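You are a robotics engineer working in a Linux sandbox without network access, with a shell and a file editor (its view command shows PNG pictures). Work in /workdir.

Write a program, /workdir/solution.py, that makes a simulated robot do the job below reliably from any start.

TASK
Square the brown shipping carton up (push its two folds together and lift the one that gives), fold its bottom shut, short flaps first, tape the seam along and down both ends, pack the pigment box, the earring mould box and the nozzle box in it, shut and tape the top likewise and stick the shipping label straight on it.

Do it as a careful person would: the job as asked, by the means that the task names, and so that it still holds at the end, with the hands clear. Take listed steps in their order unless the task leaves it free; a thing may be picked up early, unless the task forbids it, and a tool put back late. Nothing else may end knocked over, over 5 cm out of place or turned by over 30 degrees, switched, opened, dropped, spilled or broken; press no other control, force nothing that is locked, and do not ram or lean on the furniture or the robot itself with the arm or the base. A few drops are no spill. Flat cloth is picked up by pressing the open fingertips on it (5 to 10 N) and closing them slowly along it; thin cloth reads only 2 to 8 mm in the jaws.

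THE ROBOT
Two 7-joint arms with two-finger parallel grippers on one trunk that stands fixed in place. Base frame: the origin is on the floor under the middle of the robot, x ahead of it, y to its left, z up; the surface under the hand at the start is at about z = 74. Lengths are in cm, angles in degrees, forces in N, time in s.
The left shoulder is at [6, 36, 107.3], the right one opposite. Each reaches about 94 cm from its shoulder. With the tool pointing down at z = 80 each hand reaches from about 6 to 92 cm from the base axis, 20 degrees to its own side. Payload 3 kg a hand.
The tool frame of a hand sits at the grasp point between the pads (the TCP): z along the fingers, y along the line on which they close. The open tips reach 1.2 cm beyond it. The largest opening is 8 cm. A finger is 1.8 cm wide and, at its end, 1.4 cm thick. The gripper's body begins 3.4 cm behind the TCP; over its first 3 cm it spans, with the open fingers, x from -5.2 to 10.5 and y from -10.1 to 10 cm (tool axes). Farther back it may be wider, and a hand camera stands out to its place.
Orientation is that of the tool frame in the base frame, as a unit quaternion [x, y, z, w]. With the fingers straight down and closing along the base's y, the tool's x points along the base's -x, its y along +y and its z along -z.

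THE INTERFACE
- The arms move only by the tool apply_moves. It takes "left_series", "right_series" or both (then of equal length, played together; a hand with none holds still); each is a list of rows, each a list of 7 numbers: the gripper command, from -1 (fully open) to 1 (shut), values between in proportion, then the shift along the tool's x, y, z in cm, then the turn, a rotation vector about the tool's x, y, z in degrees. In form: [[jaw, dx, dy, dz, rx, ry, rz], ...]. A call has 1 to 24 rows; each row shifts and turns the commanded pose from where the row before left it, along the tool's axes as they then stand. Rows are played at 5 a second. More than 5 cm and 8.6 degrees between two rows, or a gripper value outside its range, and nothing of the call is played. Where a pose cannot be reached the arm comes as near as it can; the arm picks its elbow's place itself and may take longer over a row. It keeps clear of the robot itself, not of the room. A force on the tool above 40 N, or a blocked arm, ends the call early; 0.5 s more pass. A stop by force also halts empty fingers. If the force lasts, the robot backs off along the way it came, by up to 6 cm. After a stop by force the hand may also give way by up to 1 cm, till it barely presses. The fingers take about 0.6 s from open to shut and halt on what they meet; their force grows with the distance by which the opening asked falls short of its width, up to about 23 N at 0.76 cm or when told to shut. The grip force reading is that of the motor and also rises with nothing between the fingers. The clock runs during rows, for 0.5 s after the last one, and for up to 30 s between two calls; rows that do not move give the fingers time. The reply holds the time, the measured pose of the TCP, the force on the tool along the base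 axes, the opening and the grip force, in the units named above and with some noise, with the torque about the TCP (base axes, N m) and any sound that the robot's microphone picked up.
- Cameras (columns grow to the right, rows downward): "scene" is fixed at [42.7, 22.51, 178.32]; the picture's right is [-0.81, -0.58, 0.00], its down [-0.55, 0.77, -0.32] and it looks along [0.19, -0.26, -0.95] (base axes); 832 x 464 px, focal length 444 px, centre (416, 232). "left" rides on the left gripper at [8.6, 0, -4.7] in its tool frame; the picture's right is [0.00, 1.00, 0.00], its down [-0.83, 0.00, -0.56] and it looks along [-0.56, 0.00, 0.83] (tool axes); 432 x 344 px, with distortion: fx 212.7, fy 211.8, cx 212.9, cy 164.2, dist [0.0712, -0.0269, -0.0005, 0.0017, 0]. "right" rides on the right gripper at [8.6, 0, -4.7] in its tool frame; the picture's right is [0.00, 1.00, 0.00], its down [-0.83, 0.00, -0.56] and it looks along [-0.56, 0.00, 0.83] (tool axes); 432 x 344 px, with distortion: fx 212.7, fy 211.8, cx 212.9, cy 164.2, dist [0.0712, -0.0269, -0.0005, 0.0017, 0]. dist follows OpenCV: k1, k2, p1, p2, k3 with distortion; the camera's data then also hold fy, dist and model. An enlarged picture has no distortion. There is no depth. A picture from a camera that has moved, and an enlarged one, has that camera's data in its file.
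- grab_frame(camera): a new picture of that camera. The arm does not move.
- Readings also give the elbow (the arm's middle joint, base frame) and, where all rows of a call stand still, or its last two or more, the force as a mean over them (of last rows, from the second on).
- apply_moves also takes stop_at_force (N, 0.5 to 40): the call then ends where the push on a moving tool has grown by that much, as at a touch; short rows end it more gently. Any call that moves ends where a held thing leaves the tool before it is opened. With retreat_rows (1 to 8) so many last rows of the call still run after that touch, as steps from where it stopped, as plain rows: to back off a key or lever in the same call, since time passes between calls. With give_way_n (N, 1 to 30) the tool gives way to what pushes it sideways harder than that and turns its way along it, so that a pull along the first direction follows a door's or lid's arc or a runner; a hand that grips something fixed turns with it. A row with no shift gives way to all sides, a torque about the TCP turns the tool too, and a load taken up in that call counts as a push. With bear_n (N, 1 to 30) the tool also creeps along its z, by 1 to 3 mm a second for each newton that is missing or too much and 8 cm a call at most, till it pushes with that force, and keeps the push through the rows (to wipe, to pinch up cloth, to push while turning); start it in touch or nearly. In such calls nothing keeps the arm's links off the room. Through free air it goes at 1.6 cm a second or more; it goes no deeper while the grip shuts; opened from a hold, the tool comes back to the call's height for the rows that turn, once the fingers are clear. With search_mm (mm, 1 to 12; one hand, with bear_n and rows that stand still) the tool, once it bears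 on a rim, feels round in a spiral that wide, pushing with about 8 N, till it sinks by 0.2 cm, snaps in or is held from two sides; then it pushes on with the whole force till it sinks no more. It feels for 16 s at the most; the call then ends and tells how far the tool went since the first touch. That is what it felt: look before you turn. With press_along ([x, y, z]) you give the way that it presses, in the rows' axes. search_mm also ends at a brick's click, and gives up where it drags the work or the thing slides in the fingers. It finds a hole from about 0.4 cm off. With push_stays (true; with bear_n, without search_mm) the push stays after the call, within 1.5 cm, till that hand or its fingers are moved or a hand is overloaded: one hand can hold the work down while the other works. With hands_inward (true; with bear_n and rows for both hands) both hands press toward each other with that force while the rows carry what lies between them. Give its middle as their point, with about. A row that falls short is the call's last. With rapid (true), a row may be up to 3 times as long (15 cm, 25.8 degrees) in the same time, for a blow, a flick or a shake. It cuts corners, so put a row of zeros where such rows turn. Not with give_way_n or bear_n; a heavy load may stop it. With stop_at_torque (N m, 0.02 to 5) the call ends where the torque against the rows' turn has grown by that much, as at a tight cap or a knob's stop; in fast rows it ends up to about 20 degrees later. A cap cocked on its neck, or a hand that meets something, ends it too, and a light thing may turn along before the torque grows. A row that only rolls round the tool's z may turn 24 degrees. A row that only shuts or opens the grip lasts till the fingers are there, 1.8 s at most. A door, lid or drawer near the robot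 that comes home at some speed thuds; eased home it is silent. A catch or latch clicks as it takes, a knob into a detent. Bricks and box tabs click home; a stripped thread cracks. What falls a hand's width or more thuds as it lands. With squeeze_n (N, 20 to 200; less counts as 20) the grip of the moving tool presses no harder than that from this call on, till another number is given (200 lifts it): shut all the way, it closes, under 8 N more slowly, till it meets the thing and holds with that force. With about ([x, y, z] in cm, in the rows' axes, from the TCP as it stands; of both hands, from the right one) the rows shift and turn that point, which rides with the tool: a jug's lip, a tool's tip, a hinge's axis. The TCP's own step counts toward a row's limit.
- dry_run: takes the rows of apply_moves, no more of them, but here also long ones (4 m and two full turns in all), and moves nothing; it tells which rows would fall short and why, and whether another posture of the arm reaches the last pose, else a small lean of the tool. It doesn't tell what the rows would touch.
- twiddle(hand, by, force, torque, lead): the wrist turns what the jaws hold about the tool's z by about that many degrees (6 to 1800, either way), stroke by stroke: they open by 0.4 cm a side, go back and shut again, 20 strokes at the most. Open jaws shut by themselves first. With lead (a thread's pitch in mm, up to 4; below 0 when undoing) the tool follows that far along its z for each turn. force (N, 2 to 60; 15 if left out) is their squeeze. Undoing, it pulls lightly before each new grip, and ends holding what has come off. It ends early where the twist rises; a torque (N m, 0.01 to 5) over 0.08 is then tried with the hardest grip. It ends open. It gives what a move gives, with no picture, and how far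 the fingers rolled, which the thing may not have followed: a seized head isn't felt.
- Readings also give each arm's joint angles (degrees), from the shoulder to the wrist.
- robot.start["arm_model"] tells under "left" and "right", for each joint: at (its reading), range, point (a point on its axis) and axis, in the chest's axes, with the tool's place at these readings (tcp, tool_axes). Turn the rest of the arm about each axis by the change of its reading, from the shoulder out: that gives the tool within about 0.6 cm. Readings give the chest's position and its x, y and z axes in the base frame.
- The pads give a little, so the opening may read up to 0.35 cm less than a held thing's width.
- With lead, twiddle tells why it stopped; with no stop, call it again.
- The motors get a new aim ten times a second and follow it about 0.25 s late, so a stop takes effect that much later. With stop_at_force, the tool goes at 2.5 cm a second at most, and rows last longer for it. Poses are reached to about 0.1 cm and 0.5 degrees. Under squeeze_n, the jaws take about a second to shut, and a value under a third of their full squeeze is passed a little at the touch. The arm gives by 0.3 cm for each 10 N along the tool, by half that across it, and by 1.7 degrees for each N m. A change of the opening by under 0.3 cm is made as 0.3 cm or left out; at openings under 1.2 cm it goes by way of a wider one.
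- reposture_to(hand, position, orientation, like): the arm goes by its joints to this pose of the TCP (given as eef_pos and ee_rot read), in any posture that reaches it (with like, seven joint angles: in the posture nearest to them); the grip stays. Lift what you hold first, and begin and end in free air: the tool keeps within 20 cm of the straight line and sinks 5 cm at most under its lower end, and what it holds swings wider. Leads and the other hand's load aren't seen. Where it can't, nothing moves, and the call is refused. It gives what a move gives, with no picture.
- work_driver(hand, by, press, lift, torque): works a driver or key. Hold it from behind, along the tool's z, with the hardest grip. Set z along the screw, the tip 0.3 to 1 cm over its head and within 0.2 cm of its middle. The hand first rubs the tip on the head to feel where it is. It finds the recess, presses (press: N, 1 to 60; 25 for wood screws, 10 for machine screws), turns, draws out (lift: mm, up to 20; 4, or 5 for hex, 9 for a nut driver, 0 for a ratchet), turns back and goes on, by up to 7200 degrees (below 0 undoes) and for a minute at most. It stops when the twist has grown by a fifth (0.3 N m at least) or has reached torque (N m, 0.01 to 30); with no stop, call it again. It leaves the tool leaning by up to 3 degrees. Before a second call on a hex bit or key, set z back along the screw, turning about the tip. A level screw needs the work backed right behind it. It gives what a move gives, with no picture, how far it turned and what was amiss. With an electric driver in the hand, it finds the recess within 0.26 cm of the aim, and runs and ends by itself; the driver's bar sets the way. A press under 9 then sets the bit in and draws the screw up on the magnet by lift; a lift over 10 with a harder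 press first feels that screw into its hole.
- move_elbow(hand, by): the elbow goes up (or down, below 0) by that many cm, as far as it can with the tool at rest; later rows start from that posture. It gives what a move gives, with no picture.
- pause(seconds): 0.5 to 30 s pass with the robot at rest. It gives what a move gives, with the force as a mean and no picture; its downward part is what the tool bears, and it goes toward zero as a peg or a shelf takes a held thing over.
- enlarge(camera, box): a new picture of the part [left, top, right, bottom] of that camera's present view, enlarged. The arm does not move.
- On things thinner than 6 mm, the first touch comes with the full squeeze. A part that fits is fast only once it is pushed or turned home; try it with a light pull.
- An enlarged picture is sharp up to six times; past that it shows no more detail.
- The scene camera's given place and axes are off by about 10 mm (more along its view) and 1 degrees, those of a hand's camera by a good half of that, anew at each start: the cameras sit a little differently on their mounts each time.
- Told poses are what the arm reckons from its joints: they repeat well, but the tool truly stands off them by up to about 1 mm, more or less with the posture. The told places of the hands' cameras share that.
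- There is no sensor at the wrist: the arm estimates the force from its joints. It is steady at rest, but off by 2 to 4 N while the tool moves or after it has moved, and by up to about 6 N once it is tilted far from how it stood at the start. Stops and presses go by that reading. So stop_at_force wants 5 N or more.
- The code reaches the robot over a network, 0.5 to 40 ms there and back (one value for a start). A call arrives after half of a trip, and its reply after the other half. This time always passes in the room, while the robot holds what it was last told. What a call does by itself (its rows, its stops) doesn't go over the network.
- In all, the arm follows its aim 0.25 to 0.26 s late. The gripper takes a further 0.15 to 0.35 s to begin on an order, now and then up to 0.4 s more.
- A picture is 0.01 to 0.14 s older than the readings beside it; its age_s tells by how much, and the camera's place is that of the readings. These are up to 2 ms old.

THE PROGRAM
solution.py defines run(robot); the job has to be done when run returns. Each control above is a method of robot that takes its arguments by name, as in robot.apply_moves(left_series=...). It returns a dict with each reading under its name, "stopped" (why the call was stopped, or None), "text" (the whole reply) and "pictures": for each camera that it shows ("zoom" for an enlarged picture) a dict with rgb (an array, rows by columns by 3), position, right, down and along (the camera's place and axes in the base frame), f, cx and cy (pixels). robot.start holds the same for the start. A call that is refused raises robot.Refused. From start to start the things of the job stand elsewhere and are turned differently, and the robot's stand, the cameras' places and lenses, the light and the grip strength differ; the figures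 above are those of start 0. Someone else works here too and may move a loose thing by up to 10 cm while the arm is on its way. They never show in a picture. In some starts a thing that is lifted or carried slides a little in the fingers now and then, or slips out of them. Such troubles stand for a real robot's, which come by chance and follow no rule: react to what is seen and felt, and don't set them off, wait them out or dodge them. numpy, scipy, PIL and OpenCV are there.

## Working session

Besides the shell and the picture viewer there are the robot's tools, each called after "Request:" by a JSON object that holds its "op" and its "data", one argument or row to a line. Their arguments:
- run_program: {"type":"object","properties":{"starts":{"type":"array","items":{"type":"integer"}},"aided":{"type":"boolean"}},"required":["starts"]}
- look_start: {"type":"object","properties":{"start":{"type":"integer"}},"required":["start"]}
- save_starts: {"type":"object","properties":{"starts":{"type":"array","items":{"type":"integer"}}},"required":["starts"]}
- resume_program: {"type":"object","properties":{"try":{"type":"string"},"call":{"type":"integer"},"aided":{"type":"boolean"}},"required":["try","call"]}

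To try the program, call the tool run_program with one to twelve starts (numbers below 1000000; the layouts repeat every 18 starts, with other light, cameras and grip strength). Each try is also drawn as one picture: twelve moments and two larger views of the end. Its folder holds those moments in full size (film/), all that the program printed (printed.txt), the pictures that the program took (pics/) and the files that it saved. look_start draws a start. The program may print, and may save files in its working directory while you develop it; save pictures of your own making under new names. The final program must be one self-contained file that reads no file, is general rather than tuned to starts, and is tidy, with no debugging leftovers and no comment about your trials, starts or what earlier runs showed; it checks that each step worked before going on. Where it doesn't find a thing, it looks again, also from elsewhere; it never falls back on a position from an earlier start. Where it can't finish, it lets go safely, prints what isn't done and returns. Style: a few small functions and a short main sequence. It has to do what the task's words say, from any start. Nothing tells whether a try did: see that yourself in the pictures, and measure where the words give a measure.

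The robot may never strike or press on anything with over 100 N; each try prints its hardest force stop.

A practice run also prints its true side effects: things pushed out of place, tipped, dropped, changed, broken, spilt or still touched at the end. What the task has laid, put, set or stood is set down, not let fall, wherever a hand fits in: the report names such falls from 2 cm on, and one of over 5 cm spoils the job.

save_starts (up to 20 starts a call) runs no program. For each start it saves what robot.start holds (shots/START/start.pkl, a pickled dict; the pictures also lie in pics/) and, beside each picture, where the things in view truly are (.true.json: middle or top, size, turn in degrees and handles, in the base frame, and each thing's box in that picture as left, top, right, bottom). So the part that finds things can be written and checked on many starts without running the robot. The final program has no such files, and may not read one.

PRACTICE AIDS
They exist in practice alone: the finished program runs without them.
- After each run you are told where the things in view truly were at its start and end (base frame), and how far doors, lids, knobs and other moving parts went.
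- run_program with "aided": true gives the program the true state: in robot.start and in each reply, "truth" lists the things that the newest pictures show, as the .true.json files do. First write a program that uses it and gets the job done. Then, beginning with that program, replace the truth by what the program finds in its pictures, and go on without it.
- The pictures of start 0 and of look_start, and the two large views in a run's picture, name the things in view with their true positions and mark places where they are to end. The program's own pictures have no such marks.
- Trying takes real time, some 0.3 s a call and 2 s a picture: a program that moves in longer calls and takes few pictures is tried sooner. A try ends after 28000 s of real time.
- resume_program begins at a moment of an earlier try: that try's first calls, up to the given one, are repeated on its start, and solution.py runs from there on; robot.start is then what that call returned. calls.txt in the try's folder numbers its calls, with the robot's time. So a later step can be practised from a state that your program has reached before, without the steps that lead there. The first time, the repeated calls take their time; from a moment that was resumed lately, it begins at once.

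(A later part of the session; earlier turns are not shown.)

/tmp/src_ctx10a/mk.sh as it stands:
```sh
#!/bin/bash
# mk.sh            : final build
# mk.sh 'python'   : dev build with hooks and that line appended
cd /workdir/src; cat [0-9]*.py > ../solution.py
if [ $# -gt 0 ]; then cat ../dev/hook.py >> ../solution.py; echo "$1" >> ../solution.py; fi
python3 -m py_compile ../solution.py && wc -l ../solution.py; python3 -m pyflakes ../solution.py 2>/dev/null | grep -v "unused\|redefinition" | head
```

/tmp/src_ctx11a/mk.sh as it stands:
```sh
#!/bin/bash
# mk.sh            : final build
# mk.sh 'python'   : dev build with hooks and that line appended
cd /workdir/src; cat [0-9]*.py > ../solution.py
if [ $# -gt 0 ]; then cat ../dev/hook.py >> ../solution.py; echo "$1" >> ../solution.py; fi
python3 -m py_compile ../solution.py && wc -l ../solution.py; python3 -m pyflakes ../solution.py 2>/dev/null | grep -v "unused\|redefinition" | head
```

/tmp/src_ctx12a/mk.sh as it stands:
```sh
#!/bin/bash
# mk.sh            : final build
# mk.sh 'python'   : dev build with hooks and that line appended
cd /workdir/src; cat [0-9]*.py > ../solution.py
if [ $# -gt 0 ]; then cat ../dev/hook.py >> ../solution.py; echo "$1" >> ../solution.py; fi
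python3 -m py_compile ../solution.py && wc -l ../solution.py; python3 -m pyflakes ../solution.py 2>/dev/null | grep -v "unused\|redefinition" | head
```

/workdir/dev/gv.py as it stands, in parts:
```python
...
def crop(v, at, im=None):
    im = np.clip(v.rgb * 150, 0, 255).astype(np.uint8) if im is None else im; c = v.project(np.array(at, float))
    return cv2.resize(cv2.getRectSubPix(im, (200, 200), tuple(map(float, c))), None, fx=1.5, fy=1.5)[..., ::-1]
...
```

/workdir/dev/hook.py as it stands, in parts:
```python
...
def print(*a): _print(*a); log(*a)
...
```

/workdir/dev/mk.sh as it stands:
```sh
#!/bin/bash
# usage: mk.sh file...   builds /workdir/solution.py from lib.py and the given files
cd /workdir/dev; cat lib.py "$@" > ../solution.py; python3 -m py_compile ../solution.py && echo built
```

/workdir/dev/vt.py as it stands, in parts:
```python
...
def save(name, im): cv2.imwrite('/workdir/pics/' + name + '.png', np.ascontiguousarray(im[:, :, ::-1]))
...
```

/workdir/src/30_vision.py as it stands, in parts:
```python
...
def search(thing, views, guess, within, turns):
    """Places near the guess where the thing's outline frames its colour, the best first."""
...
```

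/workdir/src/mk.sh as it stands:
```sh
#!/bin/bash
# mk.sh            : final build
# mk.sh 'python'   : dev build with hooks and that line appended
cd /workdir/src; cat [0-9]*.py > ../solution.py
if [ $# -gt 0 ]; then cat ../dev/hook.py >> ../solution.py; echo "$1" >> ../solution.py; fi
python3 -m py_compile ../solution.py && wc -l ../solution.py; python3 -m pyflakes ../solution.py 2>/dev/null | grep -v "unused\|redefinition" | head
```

```bash
cd /workdir && sed -n 60,140p runs/147_start415/log.txt
```

```text
== 8 tape the bottom call 186 t 293
  L24 carton q0.72 [ 43 -22  17  89  50  76  50  86] err [ 0.01 -0.05 -0.05] BBF=50 FBF=50 LBF=87 RBF=87
   . 192 swivel:808 r[ 4 -4  0]
  L25 carton q0.87 [ 43 -22  44  89  51  82  50  86] err [ 0.07 -0.06 -0.06] BBF=50 FBF=50 LBF=87 RBF=87
  L26 tape gu q0.95 [44 12 -4] err [0.02 0.15 0.24] 
  L27 tape gu q0.92 [44 12 -4] err [ 0.01 -0.04  0.27] 
   . 214 reposture:292 r[ 2 -3 -5]
   . 215 reposture:292 r[ 3 -4 -6]
   . 216 reposture:292 r[ 2 -2 -7]
  L28 grip q0.77 roller [-17.48  -3.28   5.57] true [-17.57  -3.31   5.38]
     roller 221 [14.05  0.15  7.99] F [-1.  -4.3 -4.2] T0.00 g2.21
  L29 carton q0.88 [ 43 -22  44  90  50  82  47  86] err [ 0.09 -0.11 -0.18] BBF=50 FBF=50 LBF=87 RBF=87
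     roller 224 [13.43 -0.04 -3.81] F [-0.5 -4.1 -4.8] T0.06 g2.21
     roller 225 [13.49 -0.07 -3.83] F [ 0.6 -3.4 -5.1] T0.22 g2.21
     roller 226 [13.49 -0.07 -3.84] F [-0.3 -3.5 -5.3] T0.10 g2.21
  L30 carton q0.62 [ 44 -23  51  85  84  90  88  90] err [ 0.31 -0.39  5.68] 
     roller 229 [11.66 -0.12 -3.72] F [ 6.6 -4.3 -4.6] T-1.04 g2.21 rip
     roller 230 [11.39 -0.17 -0.94] F [ 3.4 -3.2 -7.2] T-0.63 g2.21 rip
     roller 231 [6.39 0.05 1.28] F [ 2.9 -3.3  8.8] T-0.24 g2.21 rip, rip
     roller 232 [6.38 0.11 1.28] F [ 2.6 -2.9  9.1] T-0.21 g2.21
     roller 233 [6.36 0.07 1.28] F [ 1.7 -3.2 10.1] T-0.36 g2.21 rip
     roller 234 [6.32 0.02 1.28] F [ 1.6 -5.   9.1] T-0.32 g2.21
   . 235 lay_tape:1225  heard: rip, rip, rip
     roller 235 [-9.57  0.08  1.28] F [-0.5 -4.4  7.8] T-0.45 g2.21 rip, rip, rip
     roller 236 [-9.55  0.15  1.23] F [-0.  -4.5  1.2] T-0.82 g2.18
     roller 237 [-12.47   0.19  -1.42] F [-0.7 -2.9 -4.1] T0.10 g2.21
     roller 238 [-11.68   0.16  -1.86] F [-11.7  -2.5  -2.2] T0.96 g2.21
     roller 239 [-11.45   0.14  -1.74] F [-13.3  -2.1  -2.1] T1.01 g2.24
     roller 240 [-11.19   0.15  -1.8 ] F [-14.5  -1.1  -0.8] T1.08 g2.24
     roller 241 [-10.9    0.18  -1.81] F [-14.   -0.7  -1.9] T0.99 g2.28
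     roller 242 [-10.93   0.17  -3.29] F [-10.1  -2.2  -1.4] T0.96 g2.28
     roller 243 [-10.87   0.18  -4.78] F [-10.1  -1.9  -1.8] T1.09 g2.28
     roller 244 [-10.84   0.16  -4.85] F [-11.3  -2.6  -4.6] T0.91 g2.28
     roller 245 [-10.76   0.18  -4.82] F [-7.6 -2.4 -7.6] T1.00 g2.31
   . 246 lay_tape:1237  heard: snap
     roller 246 [-10.85   0.19  -4.77] F [-9.4 -2.  -5.5] T0.95 g2.31 snap
     roller 247 [-15.95   0.22   0.13] F [-1.5 -2.9 -7.4] T0.04 g2.21
     roller 248 [-15.96   0.17   0.11] F [-1.7 -2.3 -5. ] T0.10 g2.21
   . 250 rise:281 r[ 1 -4 -5]
   . 251 travel:286 r[ 2 -2 -5]
   . 252 reposture:292 r[ 2 -2 -6]
Trying to tape the bottom: no tape ran down the near wall
  L31 carton q0.89 [ 44 -22  46  89  87  90  86  90] err [ 0.07 -0.04  0.22] 
  L32 tape gu q0.97 [44 12 -3] err [-0.    0.14 -0.16] 
  L33 tape gu q0.94 [44 12 -3] err [ 0.05 -0.05 -0.1 ] 
   . 278 rise:281 r[ 0  0 -5]
   . 280 reposture:292 r[ 3 -3 -6]
   . 281 reposture:292 r[ 2 -2 -7]
   . 282 reposture:292 r[ 1 -3 -6]
  L34 grip q0.74 roller [-17.41  -3.28   5.57] true [-17.43  -3.31   5.54]
     roller 287 [13.98  0.13  8.1 ] F [-0.3 -2.8 -7.3] T-0.05 g2.21
  L35 carton q0.86 [ 44 -23  46  90  87  90  83  90] err [ 0.19 -0.17  0.29] 
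     roller 290 [13.34  0.12 -3.84] F [-1.1 -2.7 -4.3] T-0.01 g2.21
     roller 291 [13.37  0.14 -3.8 ] F [-1.  -3.7 -5.4] T-0.12 g2.21
     roller 292 [13.37  0.13 -3.81] F [-0.7 -4.3 -5.5] T0.09 g2.21
  L36 carton q0.79 [ 44 -23  48  89  84  90  88  90] err [ 0.39 -0.4   2.22] 
     roller 295 [11.57 -0.   -3.72] F [ 6.3 -3.9 -6.3] T-1.00 g2.21 rip
     roller 296 [11.39 -0.05 -0.94] F [ 4.4 -4.8 -7.4] T-0.75 g2.21 rip
     roller 297 [ 6.28 -0.01  1.27] F [ 2.1 -2.5  6.3] T-0.30 g2.21 rip, rip
     roller 298 [6.27 0.05 1.28] F [ 2.  -2.1  6.5] T-0.30 g2.21
     roller 299 [6.22 0.03 1.27] F [-0.  -0.7  6.8] T-0.28 g2.21
     roller 300 [ 6.21 -0.01  1.27] F [-0.5 -2.5  6.2] T-0.18 g2.21
   . 301 lay_tape:1225  heard: rip, rip, rip
     roller 301 [-9.51  0.11  1.27] F [-1.1 -4.2  6.2] T-0.26 g2.21 rip, rip, rip
     roller 302 [-9.47  0.16  1.23] F [-0.5 -4.7  1. ] T-0.66 g2.18
     roller 303 [-12.39   0.16  -1.39] F [-1.5 -1.9 -3.3] T0.29 g2.21
     roller 304 [-11.55   0.03  -1.74] F [-12.4  -2.8  -3.1] T0.96 g2.21 rip
     roller 305 [-11.29   0.09  -1.74] F [-12.2  -2.1  -3.5] T0.98 g2.21 rip
     roller 306 [-11.07   0.08  -1.77] F [-12.8  -3.   -3.1] T0.90 g2.24
     roller 307 [-10.88   0.14  -1.67] F [-14.2  -2.6  -2.1] T1.03 g2.24
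     roller 308 [-10.58   0.19  -1.66] F [-13.1  -3.   -2.3] T1.09 g2.31
     roller 309 [-10.54   0.14  -3.16] F [-10.9  -3.3  -0.3] T1.03 g2.31 rip
     roller 310 [-10.56   0.15  -4.75] F [-11.   -3.3  -2.2] T1.01 g2.31
     roller 311 [-10.49   0.16  -4.84] F [-10.6  -2.7  -4.3] T1.13 g2.31
     roller 312 [-10.45   0.2   -4.78] F [-7.8 -4.4 -8.2] T0.83 g2.31
   . 313 lay_tape:1237  heard: snap
     roller 313 [-10.6    0.19  -4.75] F [-9.  -3.7 -7.7] T1.11 g2.31 snap
     roller 314 [-15.91   0.25   0.12] F [-0.3 -3.5 -7.6] T0.07 g2.21
     roller 315 [-15.89   0.22   0.12] F [ 0.4 -3.6 -6.1] T0.10 g2.21
   . 317 rise:281 r[ 3 -2 -7]
   . 318 reposture:292 r[ 3 -3 -6]
```

```bash
cd /workdir && python3 -c "
from PIL import Image
ims=[Image.open(f'runs/147_start415/L0{n}.jpg') for n in (30,31,35)]
print([i.size for i in ims])
W=max(i.size[0] for i in ims); H=sum(i.size[1] for i in ims)
o=Image.new('RGB',(W,H)); y=0
for i in ims: o.paste(i,(0,y)); y+=i.size[1]
o.save('/tmp/v.png')
"; grep -h "carton q" runs/147_*/log.txt | awk '{print}' | python3 -c "
import sys,re
for l in sys.stdin:
    m=re.search(r'err \[(.*?)\]',l)
    if m:
        e=[float(x) for x in m.group(1).split()]
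        if abs(e[2])>2: print(l.strip())
" | head -40
```

```text
[(864, 344), (1296, 344), (864, 344)]
L30 carton q0.62 [ 44 -23  51  85  84  90  88  90] err [ 0.31 -0.39  5.68]
L36 carton q0.79 [ 44 -23  48  89  84  90  88  90] err [ 0.39 -0.4   2.22]
```

View /tmp/v.png

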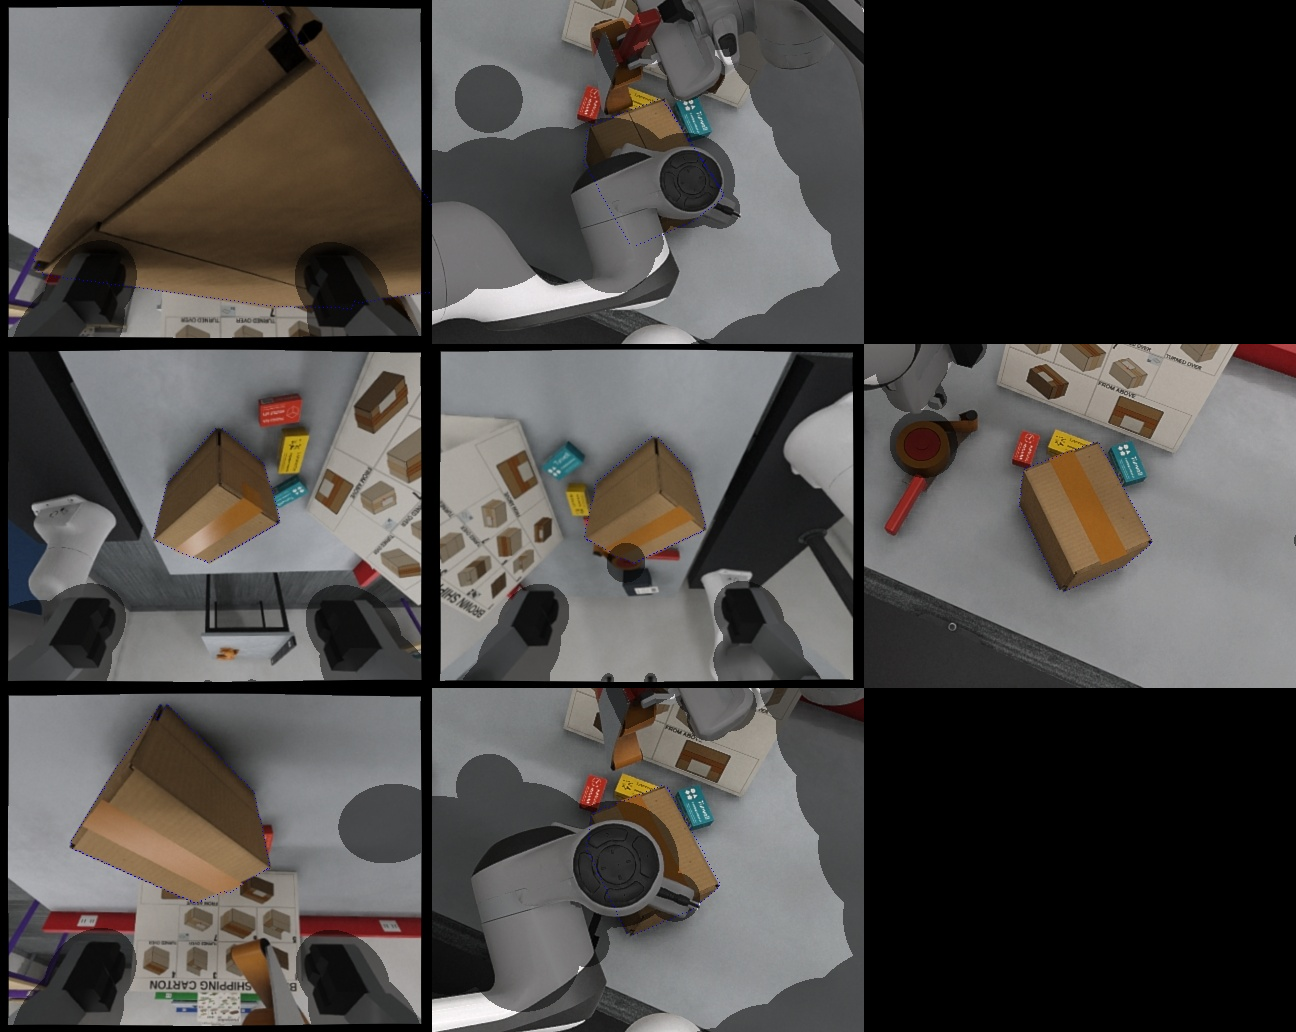

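```bash
cd /workdir && python3 -c "
from PIL import Image
a=Image.open('runs/147_start415/L031.jpg').crop((560,70,740,230)).resize((720,640),Image.LANCZOS)
b=Image.open('runs/147_start415/L037.jpg'); print(b.size)
b=b.crop((560,70,740,230)).resize((720,640),Image.LANCZOS)
o=Image.new('RGB',(1440,640)); o.paste(a,(0,0)); o.paste(b,(720,0)); o.save('/tmp/v.png')
"; sed -n 140,146p runs/147_start415/log.txt; ls runs/147_start415 | grep -v "^L0"
```

```text
(1296, 344)
   . 318 reposture:292 r[ 3 -3 -6]
   . 319 travel:286 r[ 2 -3 -6]
   . 320 reposture:292 r[ 3 -3 -6]
  L37 carton q0.88 [ 44 -22  47  89  89  89  87  89] err [ 0.05 -0.06  0.1 ] 
== 9 put the tape gun aside call 332 t 556
  L38 tape gu q0.95 [44 12 -2] err [-0.05  0.12  0.6 ] 
== 10 turn it over call 336 t 563
calls.txt
film
film.png
joints.txt
log.txt
pics
printed.txt
solution.py
state01.json
state02.json
state03.json
state04.json
state05.json
state06.json
state07.json
state08.json
state09.json
state10.json
state11.json
state12.json
state13.json
state14.json
state15.json
state16.json
state17.json
state18.json
state19.json
state20.json
state21.json
state22.json
state23.json
state24.json
state25.json
```

View /tmp/v.png

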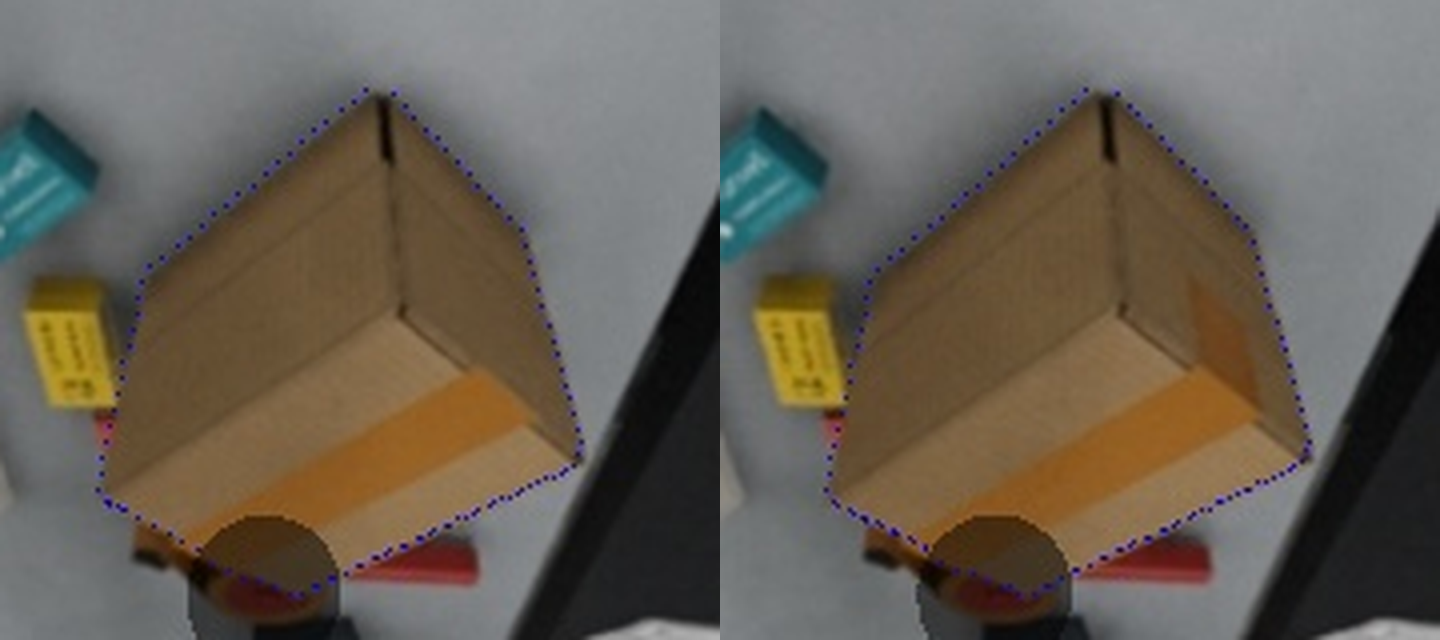

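```bash
cd /workdir && grep -n -A16 "== 14" runs/147_start417/log.txt; grep -n -A12 "== 12" runs/147_start418/log.txt; cat runs/147_start417/printed.txt; grep -n -A22 "== 13" runs/147_start420/log.txt
```

```text
146:== 14 pack the nozzle box call 356 t 594
147-  inside nozzle  scene 0.0
148-  L45 nozzle  q1.00 [ 82  -4 -45] err [0.44 0.05 0.24] 
149-  L46 nozzle  q1.00 [ 81  -4 -45] err [0.01 0.02 0.15] 
150-     roller held 365 reach_for:1318 nozzle  [-0.21  0.66  3.55] z 1.4 g 5.96
151-     roller held 366 reach_for:1319 nozzle  [0.02 0.07 1.54] z 1.4 g 5.96
152-   . 367 grip:277  stopped in row 5 (right hand): the force on the tool passed its limit at 40 N (the readings are from after the stop); the commanded pose is now the measured one
153-     roller held 367 grip:277 nozzle  [0.01 0.18 1.56] z 1.4 g 4.12
154-Trying to pack the nozzle box: a move was stopped: stopped in row 5 (right hand): the force on the tool passed its limit at 40 N (the readings are from after the stop); the commanded pose is now the measured one
155-     roller held 368 grip:277 nozzle  [0.07 0.13 1.51] z 1.5 g 4.12
156-   . 369 put_down:1506  stopped in row 1 (right hand): the force on the tool changed by as much as was asked; the commanded pose now lies on the row's line, as far along as the tool got
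157-     roller held 369 put_down:1506 nozzle  [0.03 0.2  1.51] z 1.5 g 4.1
158-     roller held 370 grip:277 nozzle  [-0.04  0.17  1.62] z 1.4 g 5.6
159-     roller held 371 back_off:1511 nozzle  [-0.04  0.11  3.53] z 1.4 g 5.6
160-  L47 carton q0.90 [ 62 -35  11  91 -54   2 -52   0] err [0.23 0.09 0.1 ] BTF=-53 FTF=-53
161-  inside nozzle  scene 0.0
162-  L48 nozzle  q1.00 [ 82  -4 -45] err [0.43 0.05 0.32] 
114:== 12 pack the pigment box call 269 t 447
115-  inside pigment scene 0.0
116-  L33 pigment q0.87 [ 83 -12  78] err [ 0.31 -0.03 -1.4 ] 
117-  L34 carton q0.97 [ 59 -16  17  91 -52   0 -53   1] err [ 0.11 -0.12 -0.08] BTF=-54 FTF=-53
118-  L35 carton q0.97 [ 57 -17  16  91 -55   1 -51   0] err [ 0.1  -0.01 -0.56] BTF=-54 FTF=-53
119-  L36 pigment q1.00 [ 83 -12  79] err [0.01 0.09 0.44] 
120-   . 296 grip:277 r[-14  -1  22]
121-     roller held 296 grip:277 pigment [0.06 0.18 2.09] z 1.8 g 4.48
122-     roller held 297 lower_into:1346 pigment [0.13 0.17 2.06] z 21.0 g 4.48
123-  L37 carton q0.87 [ 57 -17  17  90 -53   1 -51   0] err [ 0.05 -0.03 -0.43] BTF=-54 FTF=-53
124-     roller held 301 lower_into:1352 pigment [0.11 0.19 2.15] z 6.3 g 4.48
125-   . 302 lower_into:1353 r[ 6  2 11]
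126-     roller held 302 lower_into:1353 pigment [0.1  0.16 2.07] z 5.6 g 4.48
Trying to pack the nozzle box: a move was stopped: stopped in row 5 (right hand): the force on the tool passed its limit at 40 N (the readings are from after the stop); the commanded pose is now the measured one
FINISHED 612
135:== 13 pack the earring mould box call 326 t 533
136-  inside earring scene 0.0
137-  L41 earring q0.94 [ 83 -48 -23] err [ 0.12 -0.18 -0.73] 
138-  L42 earring q0.99 [ 83 -48 -22] err [-0.04  0.04  0.26] 
139-     roller held 337 grip:277 earring [ 0.12 -0.    2.03] z 1.5 g 4.67
140-     roller held 338 lower_into:1346 earring [0.13 0.04 2.  ] z 20.2 g 4.67
141-     roller held 339 lower_into:1346 earring [0.08 0.04 2.05] z 20.2 g 4.67
142-  L43 carton q0.98 [ 63 -42   5  92 -54   0 -51   1] err [ 0.21 -0.03 -0.23] BTF=-53 FTF=-53
143-   . 343 lower_into:1352  stopped in row 9 (right hand): the held thing left the tool; the commanded pose is now the measured one
144-Trying to pack the earring mould box: a move was stopped: stopped in row 9 (right hand): the held thing left the tool; the commanded pose is now the measured one
145-  L44 carton q0.99 [ 63 -42   5  92 -53   1 -53   1] err [ 0.34 -0.12 -0.16] BTF=-53 FTF=-53
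146-  inside earring scene 34.4
147-The earring mould box lies in the carton, but may have fallen there.
148-  L45 carton q0.99 [ 63 -42   5  92 -52   1 -53   1] err [ 0.33 -0.13 -0.16] BTF=-53 FTF=-53
149-== 14 pack the nozzle box call 364 t 595
150-  inside nozzle  scene 0.0
151-  L46 nozzle  q0.85 [ 89 -31 -87] err [ 0.19 -0.15 -1.13] 
152-  L47 carton q0.95 [ 63 -42   5  92 -55   1 -52   0] err [ 0.33 -0.1   0.05] BTF=-53 FTF=-53
153-  L48 carton q0.99 [ 63 -47   0  92 -51   1 -53   0] err [ 0.36 -0.12 -0.35] BTF=-53 FTF=-53
154-  L49 nozzle  q1.00 [ 89 -31 -86] err [0.06 0.03 0.43] 
155-     roller held 389 reach_for:1318 nozzle  [0.12 0.71 3.39] z 1.4 g 5.91
156-     roller held 390 reach_for:1319 nozzle  [0.04 0.17 1.45] z 1.4 g 5.91
157-     roller held 391 grip:277 nozzle  [0.04 0.16 1.44] z 1.4 g 4.12
```

```bash
cd /workdir && cat src/10_geometry.py src/30_vision.py src/40_bench.py
```

```text
"""Squares up, folds, tapes, packs and labels a shipping carton with two arms.

Lengths are in cm and angles in degrees. The scene camera tells roughly where things are; the
hand cameras, calibrated on the flat carton, measure them by fitting models to their outlines.
"""
import contextlib
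import itertools
import re
from collections import namedtuple

import cv2
import numpy as np
from scipy.spatial import cKDTree
from scipy.spatial.transform import Rotation

X, Y, Z = np.eye(3)
TABLE = 74.0
HANDS = ('left', 'right')
CAMERAS = (*HANDS, 'scene')
SIDE = {'left': 1, 'right': -1}
SHOULDER = {'left': np.array([6, 36, 107.3]), 'right': np.array([6, -36, 107.3])}
CAMERA = np.array([8.6, 0, -4.7])       # in the tool frame, as are the next two
TIP = np.array([0, 0, 1.2])
TIP_EDGE = np.array([-0.9, 0, 1.2])
REACH = (22.5, 71.2)                    # least and most, from the shoulder to the wrist
SAFE = TABLE + 33                       # hands travel at this height
TRUNK = 27                              # what is seen nearer than this x belongs to the robot
TRIES = 6

LONG, SHORT, FLAP, CARD = 20.0, 14.0, 7.1, 0.36
HALF_WALL = 5.05                        # of a long wall; the short ones are one card lower at each end
FLAT = 2                                # the skew of the flat carton
FLAPS = {'skew': 3, 'right': 4, 'far': 5, 'left': 6, 'near': 7}     # where these angles stand in the carton's place
UPRIGHT = [0, 0, 0, 130, 0, 50, -45]    # joints, elbow up and tool down
CLAMPING = {'left': [30, 40, 0, 110, 120, 60], 'right': [0, 45, 0, 100, 70, 95]}    # joints, hands facing each other
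TAPING = [-50, 45, 65, 90, 0, 75, 65]   # joints, the right elbow out of the left arm's way
TIPPING = (245, 335)                    # the hands' roll before and after they tip the carton up
HANDLE = np.array([-4.2, -1.77, 2.9])   # where the tape gun is gripped, in its own frame
ROLLER = np.array([14.15, -5.05, 2.9])
DEEPEST = 7.0                           # a hand's TCP gets no nearer than this to the table inside the carton
LABEL = (9.5, 6)
BOXES = {'pigment box': ('yellow', (9, 4.5, 3.5)), 'earring mould box': ('teal', (8.5, 4.8, 3)),
         'nozzle box': ('red', (7, 4, 2.8))}

Pose = namedtuple('Pose', 'at axes gap')


class Trouble(Exception):
    """A step did not go as planned."""


def require(condition, complaint):
    if not condition:
        raise Trouble(complaint)


# ---------------------------------------------------------------------------------- geometry

def sin(angle):
    return np.sin(np.radians(angle))


def cos(angle):
    return np.cos(np.radians(angle))


def unit(vector):
    return vector / max(np.linalg.norm(vector), 1e-9)


def heading(angle):
    return np.array([cos(angle), sin(angle), 0])


def bearing(vector):
    return np.degrees(np.arctan2(vector[1], vector[0]))


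def turned(vector):
    """The rotation matrix of a rotation vector."""
    return Rotation.from_rotvec(vector, degrees=True).as_matrix()


def turn_of(matrix):
    return Rotation.from_matrix(matrix).as_rotvec(degrees=True)


def frame(z, x):
    z = unit(z)
    x = unit(x - z * (x @ z))
    return np.column_stack([x, np.cross(z, x), z])


def leaning(side, angle=0):
    """Tool axes pointing down, with the camera on the given side and the wrist leaning that way."""
    return frame(-cos(angle) * Z - sin(angle) * side, side)


def touching(point, axes, gap, tip=TIP):
    return Pose(point - axes @ tip, axes, gap)


def shifted(pose, by):
    return pose._replace(at=pose.at + by)


def block(low, high, origin=np.zeros(3), axes=np.eye(3)):
    return origin + np.array(list(itertools.product(*zip(low, high)))) @ np.array(axes)


def disc(x, y, radius, low, high):
    return np.array([[x, y, z] + radius * heading(a) for z in (low, high) for a in range(0, 360, 15)])


def wrist_of(pose):
    return pose.at - 20.7 * pose.axes[:, 2]


def arm_spheres(hand, pose):
    """Centres and radii of spheres round the hand and forearm, and the wrist's distance from the shoulder."""
    parts = [(0, side * (pose.gap / 2 + 0.7), z, 1.0) for side in (1, -1) for z in (0.3, -1, -2.3)]
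    parts += [(0, y, z, 2.5) for y in (-7.8, -4, 0, 4, 7.8) for z in (-5.8, -8.5)]
    parts += [(9, 0, -6.9, 2.5), (5, 0, -9, 2), (-4, 0, -6.4, 2.2)] + [(0, 0, z, 5.2) for z in (-14, -19, -24)]
    parts = np.array(parts)
    wrist = wrist_of(pose) + 8.8 * frame(pose.axes[:, 2], SHOULDER[hand] - wrist_of(pose))[:, 0]
    stretch = np.linalg.norm(SHOULDER[hand] - wrist)
    up, _, back = frame(SHOULDER[hand] - wrist, Z).T
    bend = np.arccos(min(1, (stretch ** 2 + 39.3 ** 2 - 32.7 ** 2) / (2 * 39.3 * stretch)))
    forearm = wrist + np.outer([0, 7, 14, 21, 28], np.cos(bend) * back + np.sin(bend) * up)
    bulge = forearm[:2] + 8 * SIDE[hand] * unit(np.cross(back, pose.axes[:, 2]))
    return np.vstack([pose.at + parts[:, :3] @ pose.axes.T, bulge, forearm]), np.r_[parts[:, 3], 5, 4, [6] * 5], stretch


def spare_reach(hand, pose):
    stretch = arm_spheres(hand, pose)[2]
    return min(stretch - REACH[0], REACH[1] - stretch)


def drawn_in(hand, pose):
    """The pose, nearer to the shoulder if the arm would be stretched there."""
    return shifted(pose, unit(SHOULDER[hand] - wrist_of(pose)) * max(0, arm_spheres(hand, pose)[2] + 1.5 - REACH[1]))


def above(hand, pose, up):
    return drawn_in(hand, shifted(pose, up * Z))


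def raised(hand, pose):
    return above(hand, pose, max(0, SAFE - pose.at[2]))


def flat(pose):
    return pose.axes[2, 2] > -0.6


def left_bend(pose):
    """By what angle the left tool points to the left of its arm; a flat tool can't lie in line with the arm."""
    return (bearing(pose.axes[:, 2]) - bearing(wrist_of(pose) - SHOULDER['left']) + 180) % 360 - 180


def attitude(hand, pose):
    """The tool's lean (a rotation vector's x and y), its heading, and how far that is from the wrist's dead zone."""
    lean = unit(np.cross(-Z, pose.axes[:, 2])) * np.degrees(np.arccos(min(1, -pose.axes[2, 2])))
    dead = bearing(wrist_of(pose) - SHOULDER[hand]) - 45 * SIDE[hand]
    twist = (bearing(turned(-lean) @ pose.axes[:, 0]) - dead) % 360
    return lean + Z * (dead + twist), min(twist, 360 - twist)


def point_cloud(solids):
    return cKDTree(np.vstack([np.linspace(a, b, 13) for solid in solids
                              for a, b in itertools.combinations(solid[::max(1, len(solid) // 16)], 2)]))


def margin(cloud, **poses):
    """The least room that these poses (hand=list) leave to the cloud and to the limit of the arm's reach."""
    least = np.inf
    for hand in poses:
        for pose in poses[hand]:
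            centres, radii, _ = arm_spheres(hand, pose)
            least = min(least, spare_reach(hand, pose), np.min(cloud.query(centres)[0] - radii))
    return least


def access(cloud, hand, pose):
    """The least room that the hand has on its way down to the pose, that of its wrist to turn included."""
    way = [pose, *(above(hand, pose, up) for up in (4, 8, 16))]
    return min(margin(cloud, **{hand: way}), (attitude(hand, pose)[1] - 25) / 5)


def choose(options, room, enough=1.0):
    """The first option that has enough room, or else the roomiest."""
    return max(options, key=lambda option: min(room(option), enough))

# ------------------------------------------------------------------------------------ vision

HUES = {'card': (32, 11, 0.24), 'yellow': (48, 11, 0.4), 'teal': (185, 28, 0.3),   # hue, its range, least saturation
        'red': (4, 14, 0.42), 'red or amber': (17, 27, 0.55)}


def grey_of(pixels, guess):
    """The colour of the lighter grey things, such as the table."""
    for evenness in (0.8, 0.85):
        grey = pixels[(pixels / guess).min(1) > evenness * (pixels / guess).max(1)]
        guess = np.percentile(grey, 75, axis=0) if len(grey) > 500 else guess
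    return guess


class View:
    """A picture without distortion or colour cast, its camera, and the part that the robot hides."""

    def __init__(self, picture, error, white, spheres):
        self.raw = np.array(picture['position']), np.column_stack([picture[key] for key in ('right', 'down', 'along')])
        self.focal = np.array([picture['f'], picture.get('fy', picture['f'])])
        self.middle = np.array([picture['cx'], picture['cy']])
        self.error, self.tints = error, {}
        lens = np.array([[self.focal[0], 0, self.middle[0]], [0, self.focal[1], self.middle[1]], [0, 0, 1]])
        image = np.dstack([picture['rgb'] / 255, np.ones(picture['rgb'].shape[:2])]).astype(np.float32)
        image = cv2.undistort(image, lens, np.array(picture.get('dist', np.zeros(5)), float))
        rgb, self.known = image[..., :3], image[..., 3] > 0.99
        rows, columns = np.indices(self.known.shape)
        rays = np.dstack([(np.dstack([columns, rows]) - self.middle) / self.focal, np.ones(rows.shape)])
        rays /= np.linalg.norm(rays, axis=2, keepdims=True)
        for centre, radius in zip(self.local(spheres[0]), spheres[1] + 0.4):
            if np.linalg.norm(centre) > radius + 3:
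                self.known &= rays @ centre < np.sqrt(centre @ centre - radius ** 2)
        self.white = grey_of(rgb[self.known & (rgb.min(2) > 0.25) & (rgb.max(2) < 0.98)], white)
        self.rgb = (rgb / self.white).astype(np.float32)

    def eye(self, error=None):
        """The camera's place and axes, given the error of its mount (a shift and a turn)."""
        error = self.error if error is None else error
        return self.raw[0] + self.raw[1] @ error[:3], self.raw[1] @ turned(error[3:])

    def local(self, points, error=None):
        place, axes = self.eye(error)
        return (points - place) @ axes

    def project(self, points, error=None):
        local = self.local(points, error)
        return local[..., :2] / np.maximum(local[..., 2:], 1) * self.focal + self.middle

    def hide(self, solids, above):
        """Leave out what the parts of these solids over that height cover."""
        covered = np.zeros(self.known.shape, np.uint8)
        for solid in solids:
            if solid[:, 2].max() > above:
                corners = self.project(np.maximum(solid, [-np.inf, -np.inf, above]))
                cv2.fillConvexPoly(covered, cv2.convexHull(np.int32(corners)), 1)
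        self.known &= cv2.dilate(covered, np.ones((5, 5))) == 0

    def sample(self, colour, pixels):
        """How far each of these pixels has the colour (one of the hues, or white), or NaN where that can't be seen."""
        if colour not in self.tints:
            hue, saturation, value = np.moveaxis(cv2.cvtColor(self.rgb, cv2.COLOR_RGB2HSV), 2, 0)
            if colour in HUES:
                middle, span, least = HUES[colour]
                tint = np.clip((saturation * value / (value + 0.05) - least) / 0.16 + 0.5, 0, 1)
                tint *= np.clip((span - abs((hue - middle + 180) % 360 - 180)) / 5, 0, 1)
            else:
                light = value * np.clip(3 - saturation / 0.12, 0, 1)
                tint = 3 * cv2.morphologyEx(light, cv2.MORPH_CLOSE, np.ones((9, 9)))
            self.tints[colour] = np.where(self.known, tint, np.nan).astype(np.float32)
        return cv2.remap(self.tints[colour], pixels.astype(np.float32), None, cv2.INTER_LINEAR,
                         borderMode=cv2.BORDER_CONSTANT, borderValue=np.nan)

    def shows(self, colour, points):
        return self.sample(colour, self.project(points.reshape(1, -1, 3)))


class Thing:
    """A model made of convex parts. Its place is x, y and yaw, followed by the angles of its joints.

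    The other ways in which it may come to lie are given as a colour and a model each. The rest are parts
    of another colour, which only count as obstacles.
    """

    def __init__(self, name, colour, parts, place=(58, 0, 0), other_ways=(), rest=()):
        self.name, self.colour, self.parts, self.place, self.rest = name, colour, parts, np.array(place, float), rest
        self.ways = [(colour, parts), *other_ways] if other_ways else []

    @property
    def at(self):
        return np.array([*self.place[:2], TABLE])

    @property
    def axes(self):
        return turned(self.place[2] * Z).T

    def solids(self, place=None):
        x, y, yaw, *joints = self.place if place is None else place
        axes = turned(yaw * Z).T
        return [part @ axes + [x, y, TABLE] for part in self.parts(*joints)]

    def bulk(self):
        return self.solids() + [self.at + part @ self.axes for part in self.rest]


def outline(shapes):
    """Points on the outline of a union of convex shapes, as weights of their corners, and the normals there."""
    corners, hulls, weights, normals, first = np.vstack(shapes), [], [], [], 0
    for shape in shapes:
        hull = first + cv2.convexHull(shape.astype(np.float32), returnPoints=False)[:, 0]
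        first += len(shape)
        sides = corners[np.roll(hull, -1)] - corners[hull]
        outward = np.array([unit(side[::-1] * [1, -1]) for side in sides])
        hulls.append((outward, np.sum(outward * corners[hull], 1)))
        for a, b, side, normal in zip(hull, np.roll(hull, -1), sides, outward):
            count = min(int(np.linalg.norm(side) / 4 + 0.5), 60)
            parts = np.zeros((count, len(corners)))
            parts[:, b] = (np.arange(count) + 0.5) / max(count, 1)
            parts[:, a] = 1 - parts[:, b]
            weights.append(parts)
            normals.append(np.tile(normal, (count, 1)))
    weights, normals = np.vstack(weights), np.vstack(normals)
    beyond = [weights @ corners + away * normals for away in (0.5, 3)]
    free = np.all([np.max(points @ outward.T - limits, 1) > 0 for outward, limits in hulls for points in beyond], 0)
    return weights[free], normals[free]


def edge_offsets(view, colour, points, normals, reach):
    """How far along each normal the colour ends (NaN where it doesn't), and which points can be seen at all."""
    steps = np.arange(-reach - 2, reach + 3)
    profile = view.sample(colour, points[:, None] + steps[:, None] * normals[:, None])
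    drop = np.nan_to_num(profile[:, :-4] + profile[:, 1:-3] - profile[:, 3:-1] - profile[:, 4:]) / 2
    best = np.argmax(np.where(drop > 0.5, drop - 0.4 * abs(steps[2:-2]) / reach, -1), 1)
    around = np.take_along_axis(profile, best[:, None] + np.arange(5), 1)
    level = (around - around[:, 4:]) / np.maximum(around[:, :1] - around[:, 4:], 0.3)
    offsets = steps[best] + np.clip(level, 0, 1).sum(1) - 0.5
    found = np.take_along_axis(drop, best[:, None], 1)[:, 0] > 0.5
    return np.where(found, offsets, np.nan), np.isfinite(profile[:, reach:reach + 5]).all(1)


def fit(views, colour, shapes, start, spread):
    """Adjust parameters until shapes(parameters, view) has the outline seen; gives them and the part that fits."""
    values, spread = np.array(start, float), np.array(spread, float)
    for reach in (18, 14, 10, 7, 4, 3, 3):
        slopes, misses = [np.zeros((0, len(values)))], [np.zeros(0)]
        for view in views:
            drawn = shapes(values, view)
            corners, (weights, normals) = np.vstack(drawn), outline(drawn)
            if len(weights):
                offsets, visible = edge_offsets(view, colour, weights @ corners, normals, reach)
                moves = [np.vstack(shapes(values + nudge, view)) - corners for nudge in np.diag(spread / 100)]
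                slopes.append(100 * np.transpose([np.sum(weights @ move * normals, 1) for move in moves])[visible])
                misses.append(offsets[visible])
        slopes, misses = np.vstack(slopes), np.concatenate(misses)
        quality = np.sum(abs(misses) < 1.5) / max(len(misses), 25)
        slopes, misses = slopes[np.isfinite(misses)], misses[np.isfinite(misses)]
        change = np.zeros(len(values))
        for scale in np.geomspace(reach, max(0.8, reach / 5), 6):
            weighted = slopes.T / (1 + ((misses - slopes @ change) / scale) ** 2) ** 2
            change = np.linalg.solve(weighted @ slopes + 4 * np.eye(len(values)),
                                     weighted @ misses - 4 * (values - start) / spread)
        values = values + change * spread
    return values, quality


def search(thing, views, guess, within, turns):
    """Places near the guess where the thing's outline frames its colour, the best first."""
    cell, level = 0.5, np.mean(np.vstack(thing.solids())[:, 2])
    half = int((within + 30) / cell)
    steps = cell * np.stack(np.meshgrid(*[np.arange(-half, half + 1)] * 2), -1)
    plane = np.dstack([steps + guess[:2], np.full(steps.shape[:2], level)])
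    seen = [np.nan_to_num(view.sample(thing.colour, view.project(plane)), nan=0.2) for view in views]
    pictured = np.any([np.all(abs(view.project(plane) - view.middle) < view.middle - 20, 2) for view in views], 0)
    allowed = pictured & (np.linalg.norm(steps, axis=2) <= within) & (plane[..., 0] > TRUNK)
    places, scores = guess + np.outer(turns, np.eye(len(guess))[2]), np.zeros((len(turns), *allowed.shape))
    for (place, score), (view, image) in itertools.product(zip(places, scores), zip(views, seen)):
        eye, inside = view.eye()[0], np.zeros((141, 141), np.uint8)
        for solid in thing.solids(place):
            shadow = eye + (solid - eye) * (eye[2] - level) / np.maximum(eye[2] - solid[:, 2:], 1)
            cv2.fillConvexPoly(inside, cv2.convexHull(np.int32((shadow[:, :2] - guess[:2]) / cell + 70.5)), 1)
        ring = cv2.dilate(inside, np.ones((9, 9))) - inside
        score += allowed * cv2.filter2D(image, -1, inside / inside.sum() - ring / max(ring.sum(), 1))
    while scores.max() > 0:
        turn, row, column = np.unravel_index(scores.argmax(), scores.shape)
        yield np.r_[guess[:2] + steps[row, column], places[turn, 2:]]
        scores *= np.linalg.norm(steps - steps[row, column], axis=2) > 10


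def best_fit(thing, views, expected=None, within=13, turns=range(-42, 43, 7)):
    """The thing's place, near where it was or is expected, and the part of its outline that fits there."""
    def shapes(place, view):
        return [view.project(solid) for solid in thing.solids(place)]

    def fit_from(start):
        return fit(views, thing.colour, shapes, start, [3, 3, 10] + [15] * (len(start) - 3))

    def candidates(start, first, last):
        for rough in itertools.islice(search(thing, views, start, within, turns), first, last):
            yield next(search(thing, views, rough, 4, (-4, 0, 4)), rough)
    starts = [thing.place] if expected is None else [expected, thing.place]
    starts += [found for start in starts for found in candidates(start, 0, 1)]
    place, quality = max(map(fit_from, starts), key=lambda pair: pair[1])
    other_flaps = (np.r_[place[:flap], angle, place[flap + 1:]]
                   for flap in range(4, len(place)) for angle in (-55, 0, 55))
    others = itertools.chain(candidates(thing.place, 1, 1 + within // 15), other_flaps)
    while quality < 0.75 and (start := next(others, None)) is not None:
        other = fit_from(start)
        place, quality = other if other[1] > quality + 0.03 else (place, quality)
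    return place, quality


def locate(thing, views, least=0.5, **limits):
    """Measure the thing anew, which may have come to lie another way; tells whether enough of its outline fits."""
    before = thing.colour, thing.parts
    fits = {before: best_fit(thing, views, **limits)}
    if fits[before][1] < 0.7:
        fits.update({way: best_fit(Thing('', *way, thing.place), views, **limits) for way in thing.ways})
    best = max(fits, key=lambda way: fits[way][1] + 0.1 * (way == before))
    if fits[best][1] > least:
        (thing.colour, thing.parts), thing.place = best, fits[best][0]
    return fits[best][1] > least


def mount_errors(carton, views):
    """The error of each camera's mount, from views (camera: list) of the flat carton."""
    first = {view: 3 + 6 * number for number, camera in enumerate(views) for view in views[camera]}

    def shapes(values, view):
        solids = carton.solids([*values[:3], *carton.place[3:]])
        return [view.project(solid, values[first[view]:][:6]) for solid in solids]
    values, quality = fit(first, 'card', shapes, np.r_[carton.place[:3], np.zeros(18)], [3, 3, 5] + [1] * 12 + [2] * 6)
    require(quality > 0.85, 'the views of the flat carton disagree')
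    carton.place[:3] = values[:3]
    return dict(zip(views, values[3:].reshape(3, 6)))


# -------------------------------------------------------------------------------- the things

def tube(skew, flaps, other_end):
    """The carton's panels about its middle. Flaps (right, far, left, near) stand at 0 and are shut at 90."""
    ends = np.array([[-1, -1], [1, -1], [1, 1], [-1, 1]]) @ np.array([LONG / 2 * X, SHORT / 2 * heading(skew)])
    panels = []
    for start, end, flap, half in zip(ends, np.roll(ends, -1, 0), flaps, [HALF_WALL, HALF_WALL - CARD] * 2):
        width, along = np.linalg.norm(end - start), unit(end - start)
        out = np.cross(along, Z)
        panels.append(block((0, 0, -half), (width, CARD, half), start, (along, out, Z)))
        for up, angle in ((Z, flap), (-Z, other_end)):
            axes = along, cos(angle) * up - sin(angle) * out, sin(angle) * up + cos(angle) * out
            hinge = start + CARD / 2 * out + half * up
            panels.append(block((0.3, 0, -CARD / 2), (width - 0.3, FLAP, CARD / 2), hinge, axes))
    return panels


def lying_carton(skew):
    """About the middle of the wall that it lies on, with x toward the fold that lifts."""
    middle = [SHORT / 2 * cos(skew), 0, CARD + SHORT / 2 * sin(skew)]
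    return [panel @ np.array([X, Z, -Y]) + middle for panel in tube(skew, [0] * 4, 0)]


def carton_on_flaps(skew, *flaps):
    return [panel + (HALF_WALL + 7.05) * Z for panel in tube(skew, flaps, 0)]


def carton_on_bottom(skew, *flaps):
    return [panel + (HALF_WALL + CARD / 2) * Z for panel in tube(skew, flaps, 90)]


def gun_handle(front):
    section = [(y * wide, z * high) for wide, high in ((1.05, 1.05), (0.65, 1.45)) for y in (1, -1) for z in (1, -1)]
    return np.array([[x, HANDLE[1] + y, HANDLE[2] + z] for x in (-15.15, front) for y, z in section])


def tape_gun():
    """The red handle and hub of the gun, lying on its side with its nose along x."""
    return [gun_handle(-2.2), disc(3.7, 0.88, 3.65, 5.3, 5.5)]


def fallen_gun(roll, pitch, height):
    """The colour and model of the handle and the tape roll of a gun that has fallen over, about the handle's line."""
    reel, axes = disc(3.7, 0.88, 5.4, 0.5, 5.3), turned(pitch * Y) @ turned(roll * X)
    beside_plate = reel[reel[:, 1] > 1.5 + reel[:, 2] / 2]
    parts = [gun_handle(-4.3), beside_plate] if roll > 90 else [gun_handle(-2.2), reel]
    return 'red or amber', lambda: [(part - HANDLE * (Y + Z)) @ axes.T + height * Z for part in parts]


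UPSIDE_DOWN = fallen_gun(180, -4.5, 2.5)
ON_EDGE = [fallen_gun(90, -7, 2.85), fallen_gun(-90, -21, 6.5), fallen_gun(-90, 50, 10)]
GUN_HEAD = [disc(3.7, 0.9, 5.4, 0, 5.6), block((8, -6.4, 0), (15.4, -1, 5.8))]
FEEDER_TOP = [block((-0.8, side, 7.3), (9.25, 0, 7.5)) for side in (5.9, -5.9)]     # from the label's middle


def cuboid(length, width, top, bottom=0):
    return lambda: [block((-length / 2, -width / 2, bottom), (length / 2, width / 2, top))]



class Bench:
    """The arms, the things on the table and the ways to look at them."""

    def __init__(self, robot):
        self.robot, self.arms = robot, Arms(robot)
        self.errors, self.whites = {camera: np.zeros(6) for camera in CAMERAS}, {}
        self.gun = Thing('tape gun', 'red', tape_gun, other_ways=[UPSIDE_DOWN, *ON_EDGE], rest=GUN_HEAD)
        self.carton = Thing('carton', 'card', lying_carton, (58, 0, -90, FLAT))
        self.label = Thing('label', 'white', cuboid(*LABEL, 7.55, 7.45), (60, 25, 0), rest=FEEDER_TOP)
        self.boxes = [Thing(name, colour, cuboid(length, width, height),
                            other_ways=[(colour, cuboid(length, height, width))])
                      for name, (colour, (length, width, height)) in BOXES.items()]
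        self.waiting_gap = {hand: 8 for hand in HANDS}
        self.filled = {-1: 0.8, 1: 0.8}     # the height to which the carton's near and far ends are packed
        self.first_middle = self.gun_home = self.label_grip = None

    def obstacles(self, *solids, but=None):
        """A point cloud of these solids and of the small things on the table."""
        things = [thing for thing in (self.gun, self.label, *self.boxes) if thing is not but]
        return point_cloud([*solids, *(solid for thing in things for solid in thing.bulk())])

    def view(self, camera, thing, arms=HANDS):
        """A new picture in which to look for the thing, without these arms or whatever else is before it."""
        reply = self.robot.grab_frame(camera=camera)
        hidden = [] if thing is self.gun else [([self.gun.solids()[1].mean(0)], [6.5])]
        covers = self.carton.solids() if thing in self.boxes else []
        for hand in arms:
            pose, elbow = self.arms.pose(hand), self.arms.readings[hand + '_elbow']
            centres, radii, _ = arm_spheres(hand, pose)
            hidden.append((centres[:-5], radii[:-5]))
            if self.arms.holds(hand):
                covers.append(block((-5, -2.6, 0), (5, 2.6, 4), pose.at, pose.axes.T))
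            if camera != hand:
                hidden += [(np.linspace(elbow, end, 6), [8] * 6) for end in (centres[-5], SHOULDER[hand])]
        view = View(reply['pictures'][camera], self.errors[camera], self.whites.get(camera, np.full(3, 0.7)),
                    [*map(np.concatenate, zip(*hidden))])
        self.whites.setdefault(camera, view.white)
        view.hide(covers, TABLE + 4.5)
        return view

    def look(self, thing, *cameras, **limits):
        return locate(thing, [self.view(camera, thing) for camera in cameras], **limits)

    def confirm(self, thing, *cameras):
        """Measure the thing once more from close by, before it is touched."""
        before = thing.place[:3].copy()
        if not self.look(thing, *cameras):
            self.find(thing)
            raise Trouble(f'the {thing.name} was out of sight')
        require(np.all(abs(thing.place[:3] - before) < [1.5, 1.5, 10]), f'the {thing.name} has moved')

    def parked(self, hand):
        """Out of the scene camera's view of the table, and off the wall on the left."""
        return Pose(np.array([32, 48 * SIDE[hand] - 4, 108]), leaning(-X), self.waiting_gap[hand])

    def park(self, *hands):
        away = {hand: self.parked(hand) for hand in hands
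                if np.linalg.norm(self.arms.pose(hand).at - self.parked(hand).at) > 3}
        if away:
            self.arms.retire(**away)

    def lookout(self, hand, target, turn=0):
        """Go to the steepest view of the target within reach, turned that far from the shoulder's side."""
        side, cloud = bearing(SHOULDER[hand] - target), self.obstacles()
        options = [viewpoint(target, heading(side + part * turn), distance, slope)
                   for part, distance, slope in ((1, 37, 58), (1, 40, 51), (0.7, 43, 45), (0.5, 48, 38))]
        self.arms.travel(**{hand: choose(options, lambda pose: margin(cloud, **{hand: [pose]}), 2)})

    def find(self, thing, within=55):
        """Search the table with one camera after the other until one sees the thing clearly, or else fairly."""
        self.park(*HANDS)
        views, turns = [], range(-176, 181, 8) if thing is self.gun else range(-88, 89, 8)
        for camera in ('scene', 'right', 'left'):
            if camera in HANDS:
                self.lookout(camera, thing.at, -50 * SIDE[camera])
            views.append(self.view(camera, thing))
            self.park(*HANDS)
            if locate(thing, views[-1:], 0.72, within=within, turns=turns):
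                return
        require(any(locate(thing, some, within=within, turns=turns) for some in (views, views[1:2], views[:1])),
                f'the {thing.name} is not to be seen')

    def stand_back(self, *hands):
        """Take the hands to where they see the carton from its sides."""
        middle = self.carton.at + 10 * Z
        sides = {hand: unit((46 - middle[0]) * X + 30 * SIDE[hand] * Y) for hand in hands}
        self.arms.retire(**{hand: viewpoint(middle, side, 47, 43)._replace(gap=self.waiting_gap[hand])
                            for hand, side in sides.items()})

    def watch(self, **flaps):
        """Measure the carton, whose flaps may now stand at these angles; gives the angles seen."""
        expected = self.carton.place.copy()
        expected[[FLAPS[name] for name in flaps]] = list(flaps.values())
        self.stand_back(*HANDS)
        if not self.look(self.carton, *CAMERAS, expected=expected):
            self.carton.place = expected
            self.find(self.carton, 25)
        return [self.carton.place[FLAPS[name]] for name in flaps]
```

```bash
cd /workdir && cp -r src src_bak19 && src/mk.sh && wc -l solution.py && python3 -m py_compile solution.py && grep -n -i "truth\|open(\|debug\|hook" solution.py; python3 -m pyflakes solution.py 2>&1 | head; cp solution.py /tmp/final_148.py
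```

```text
1557 ../solution.py
1557 solution.py
python3.13: No module named pyflakes
```

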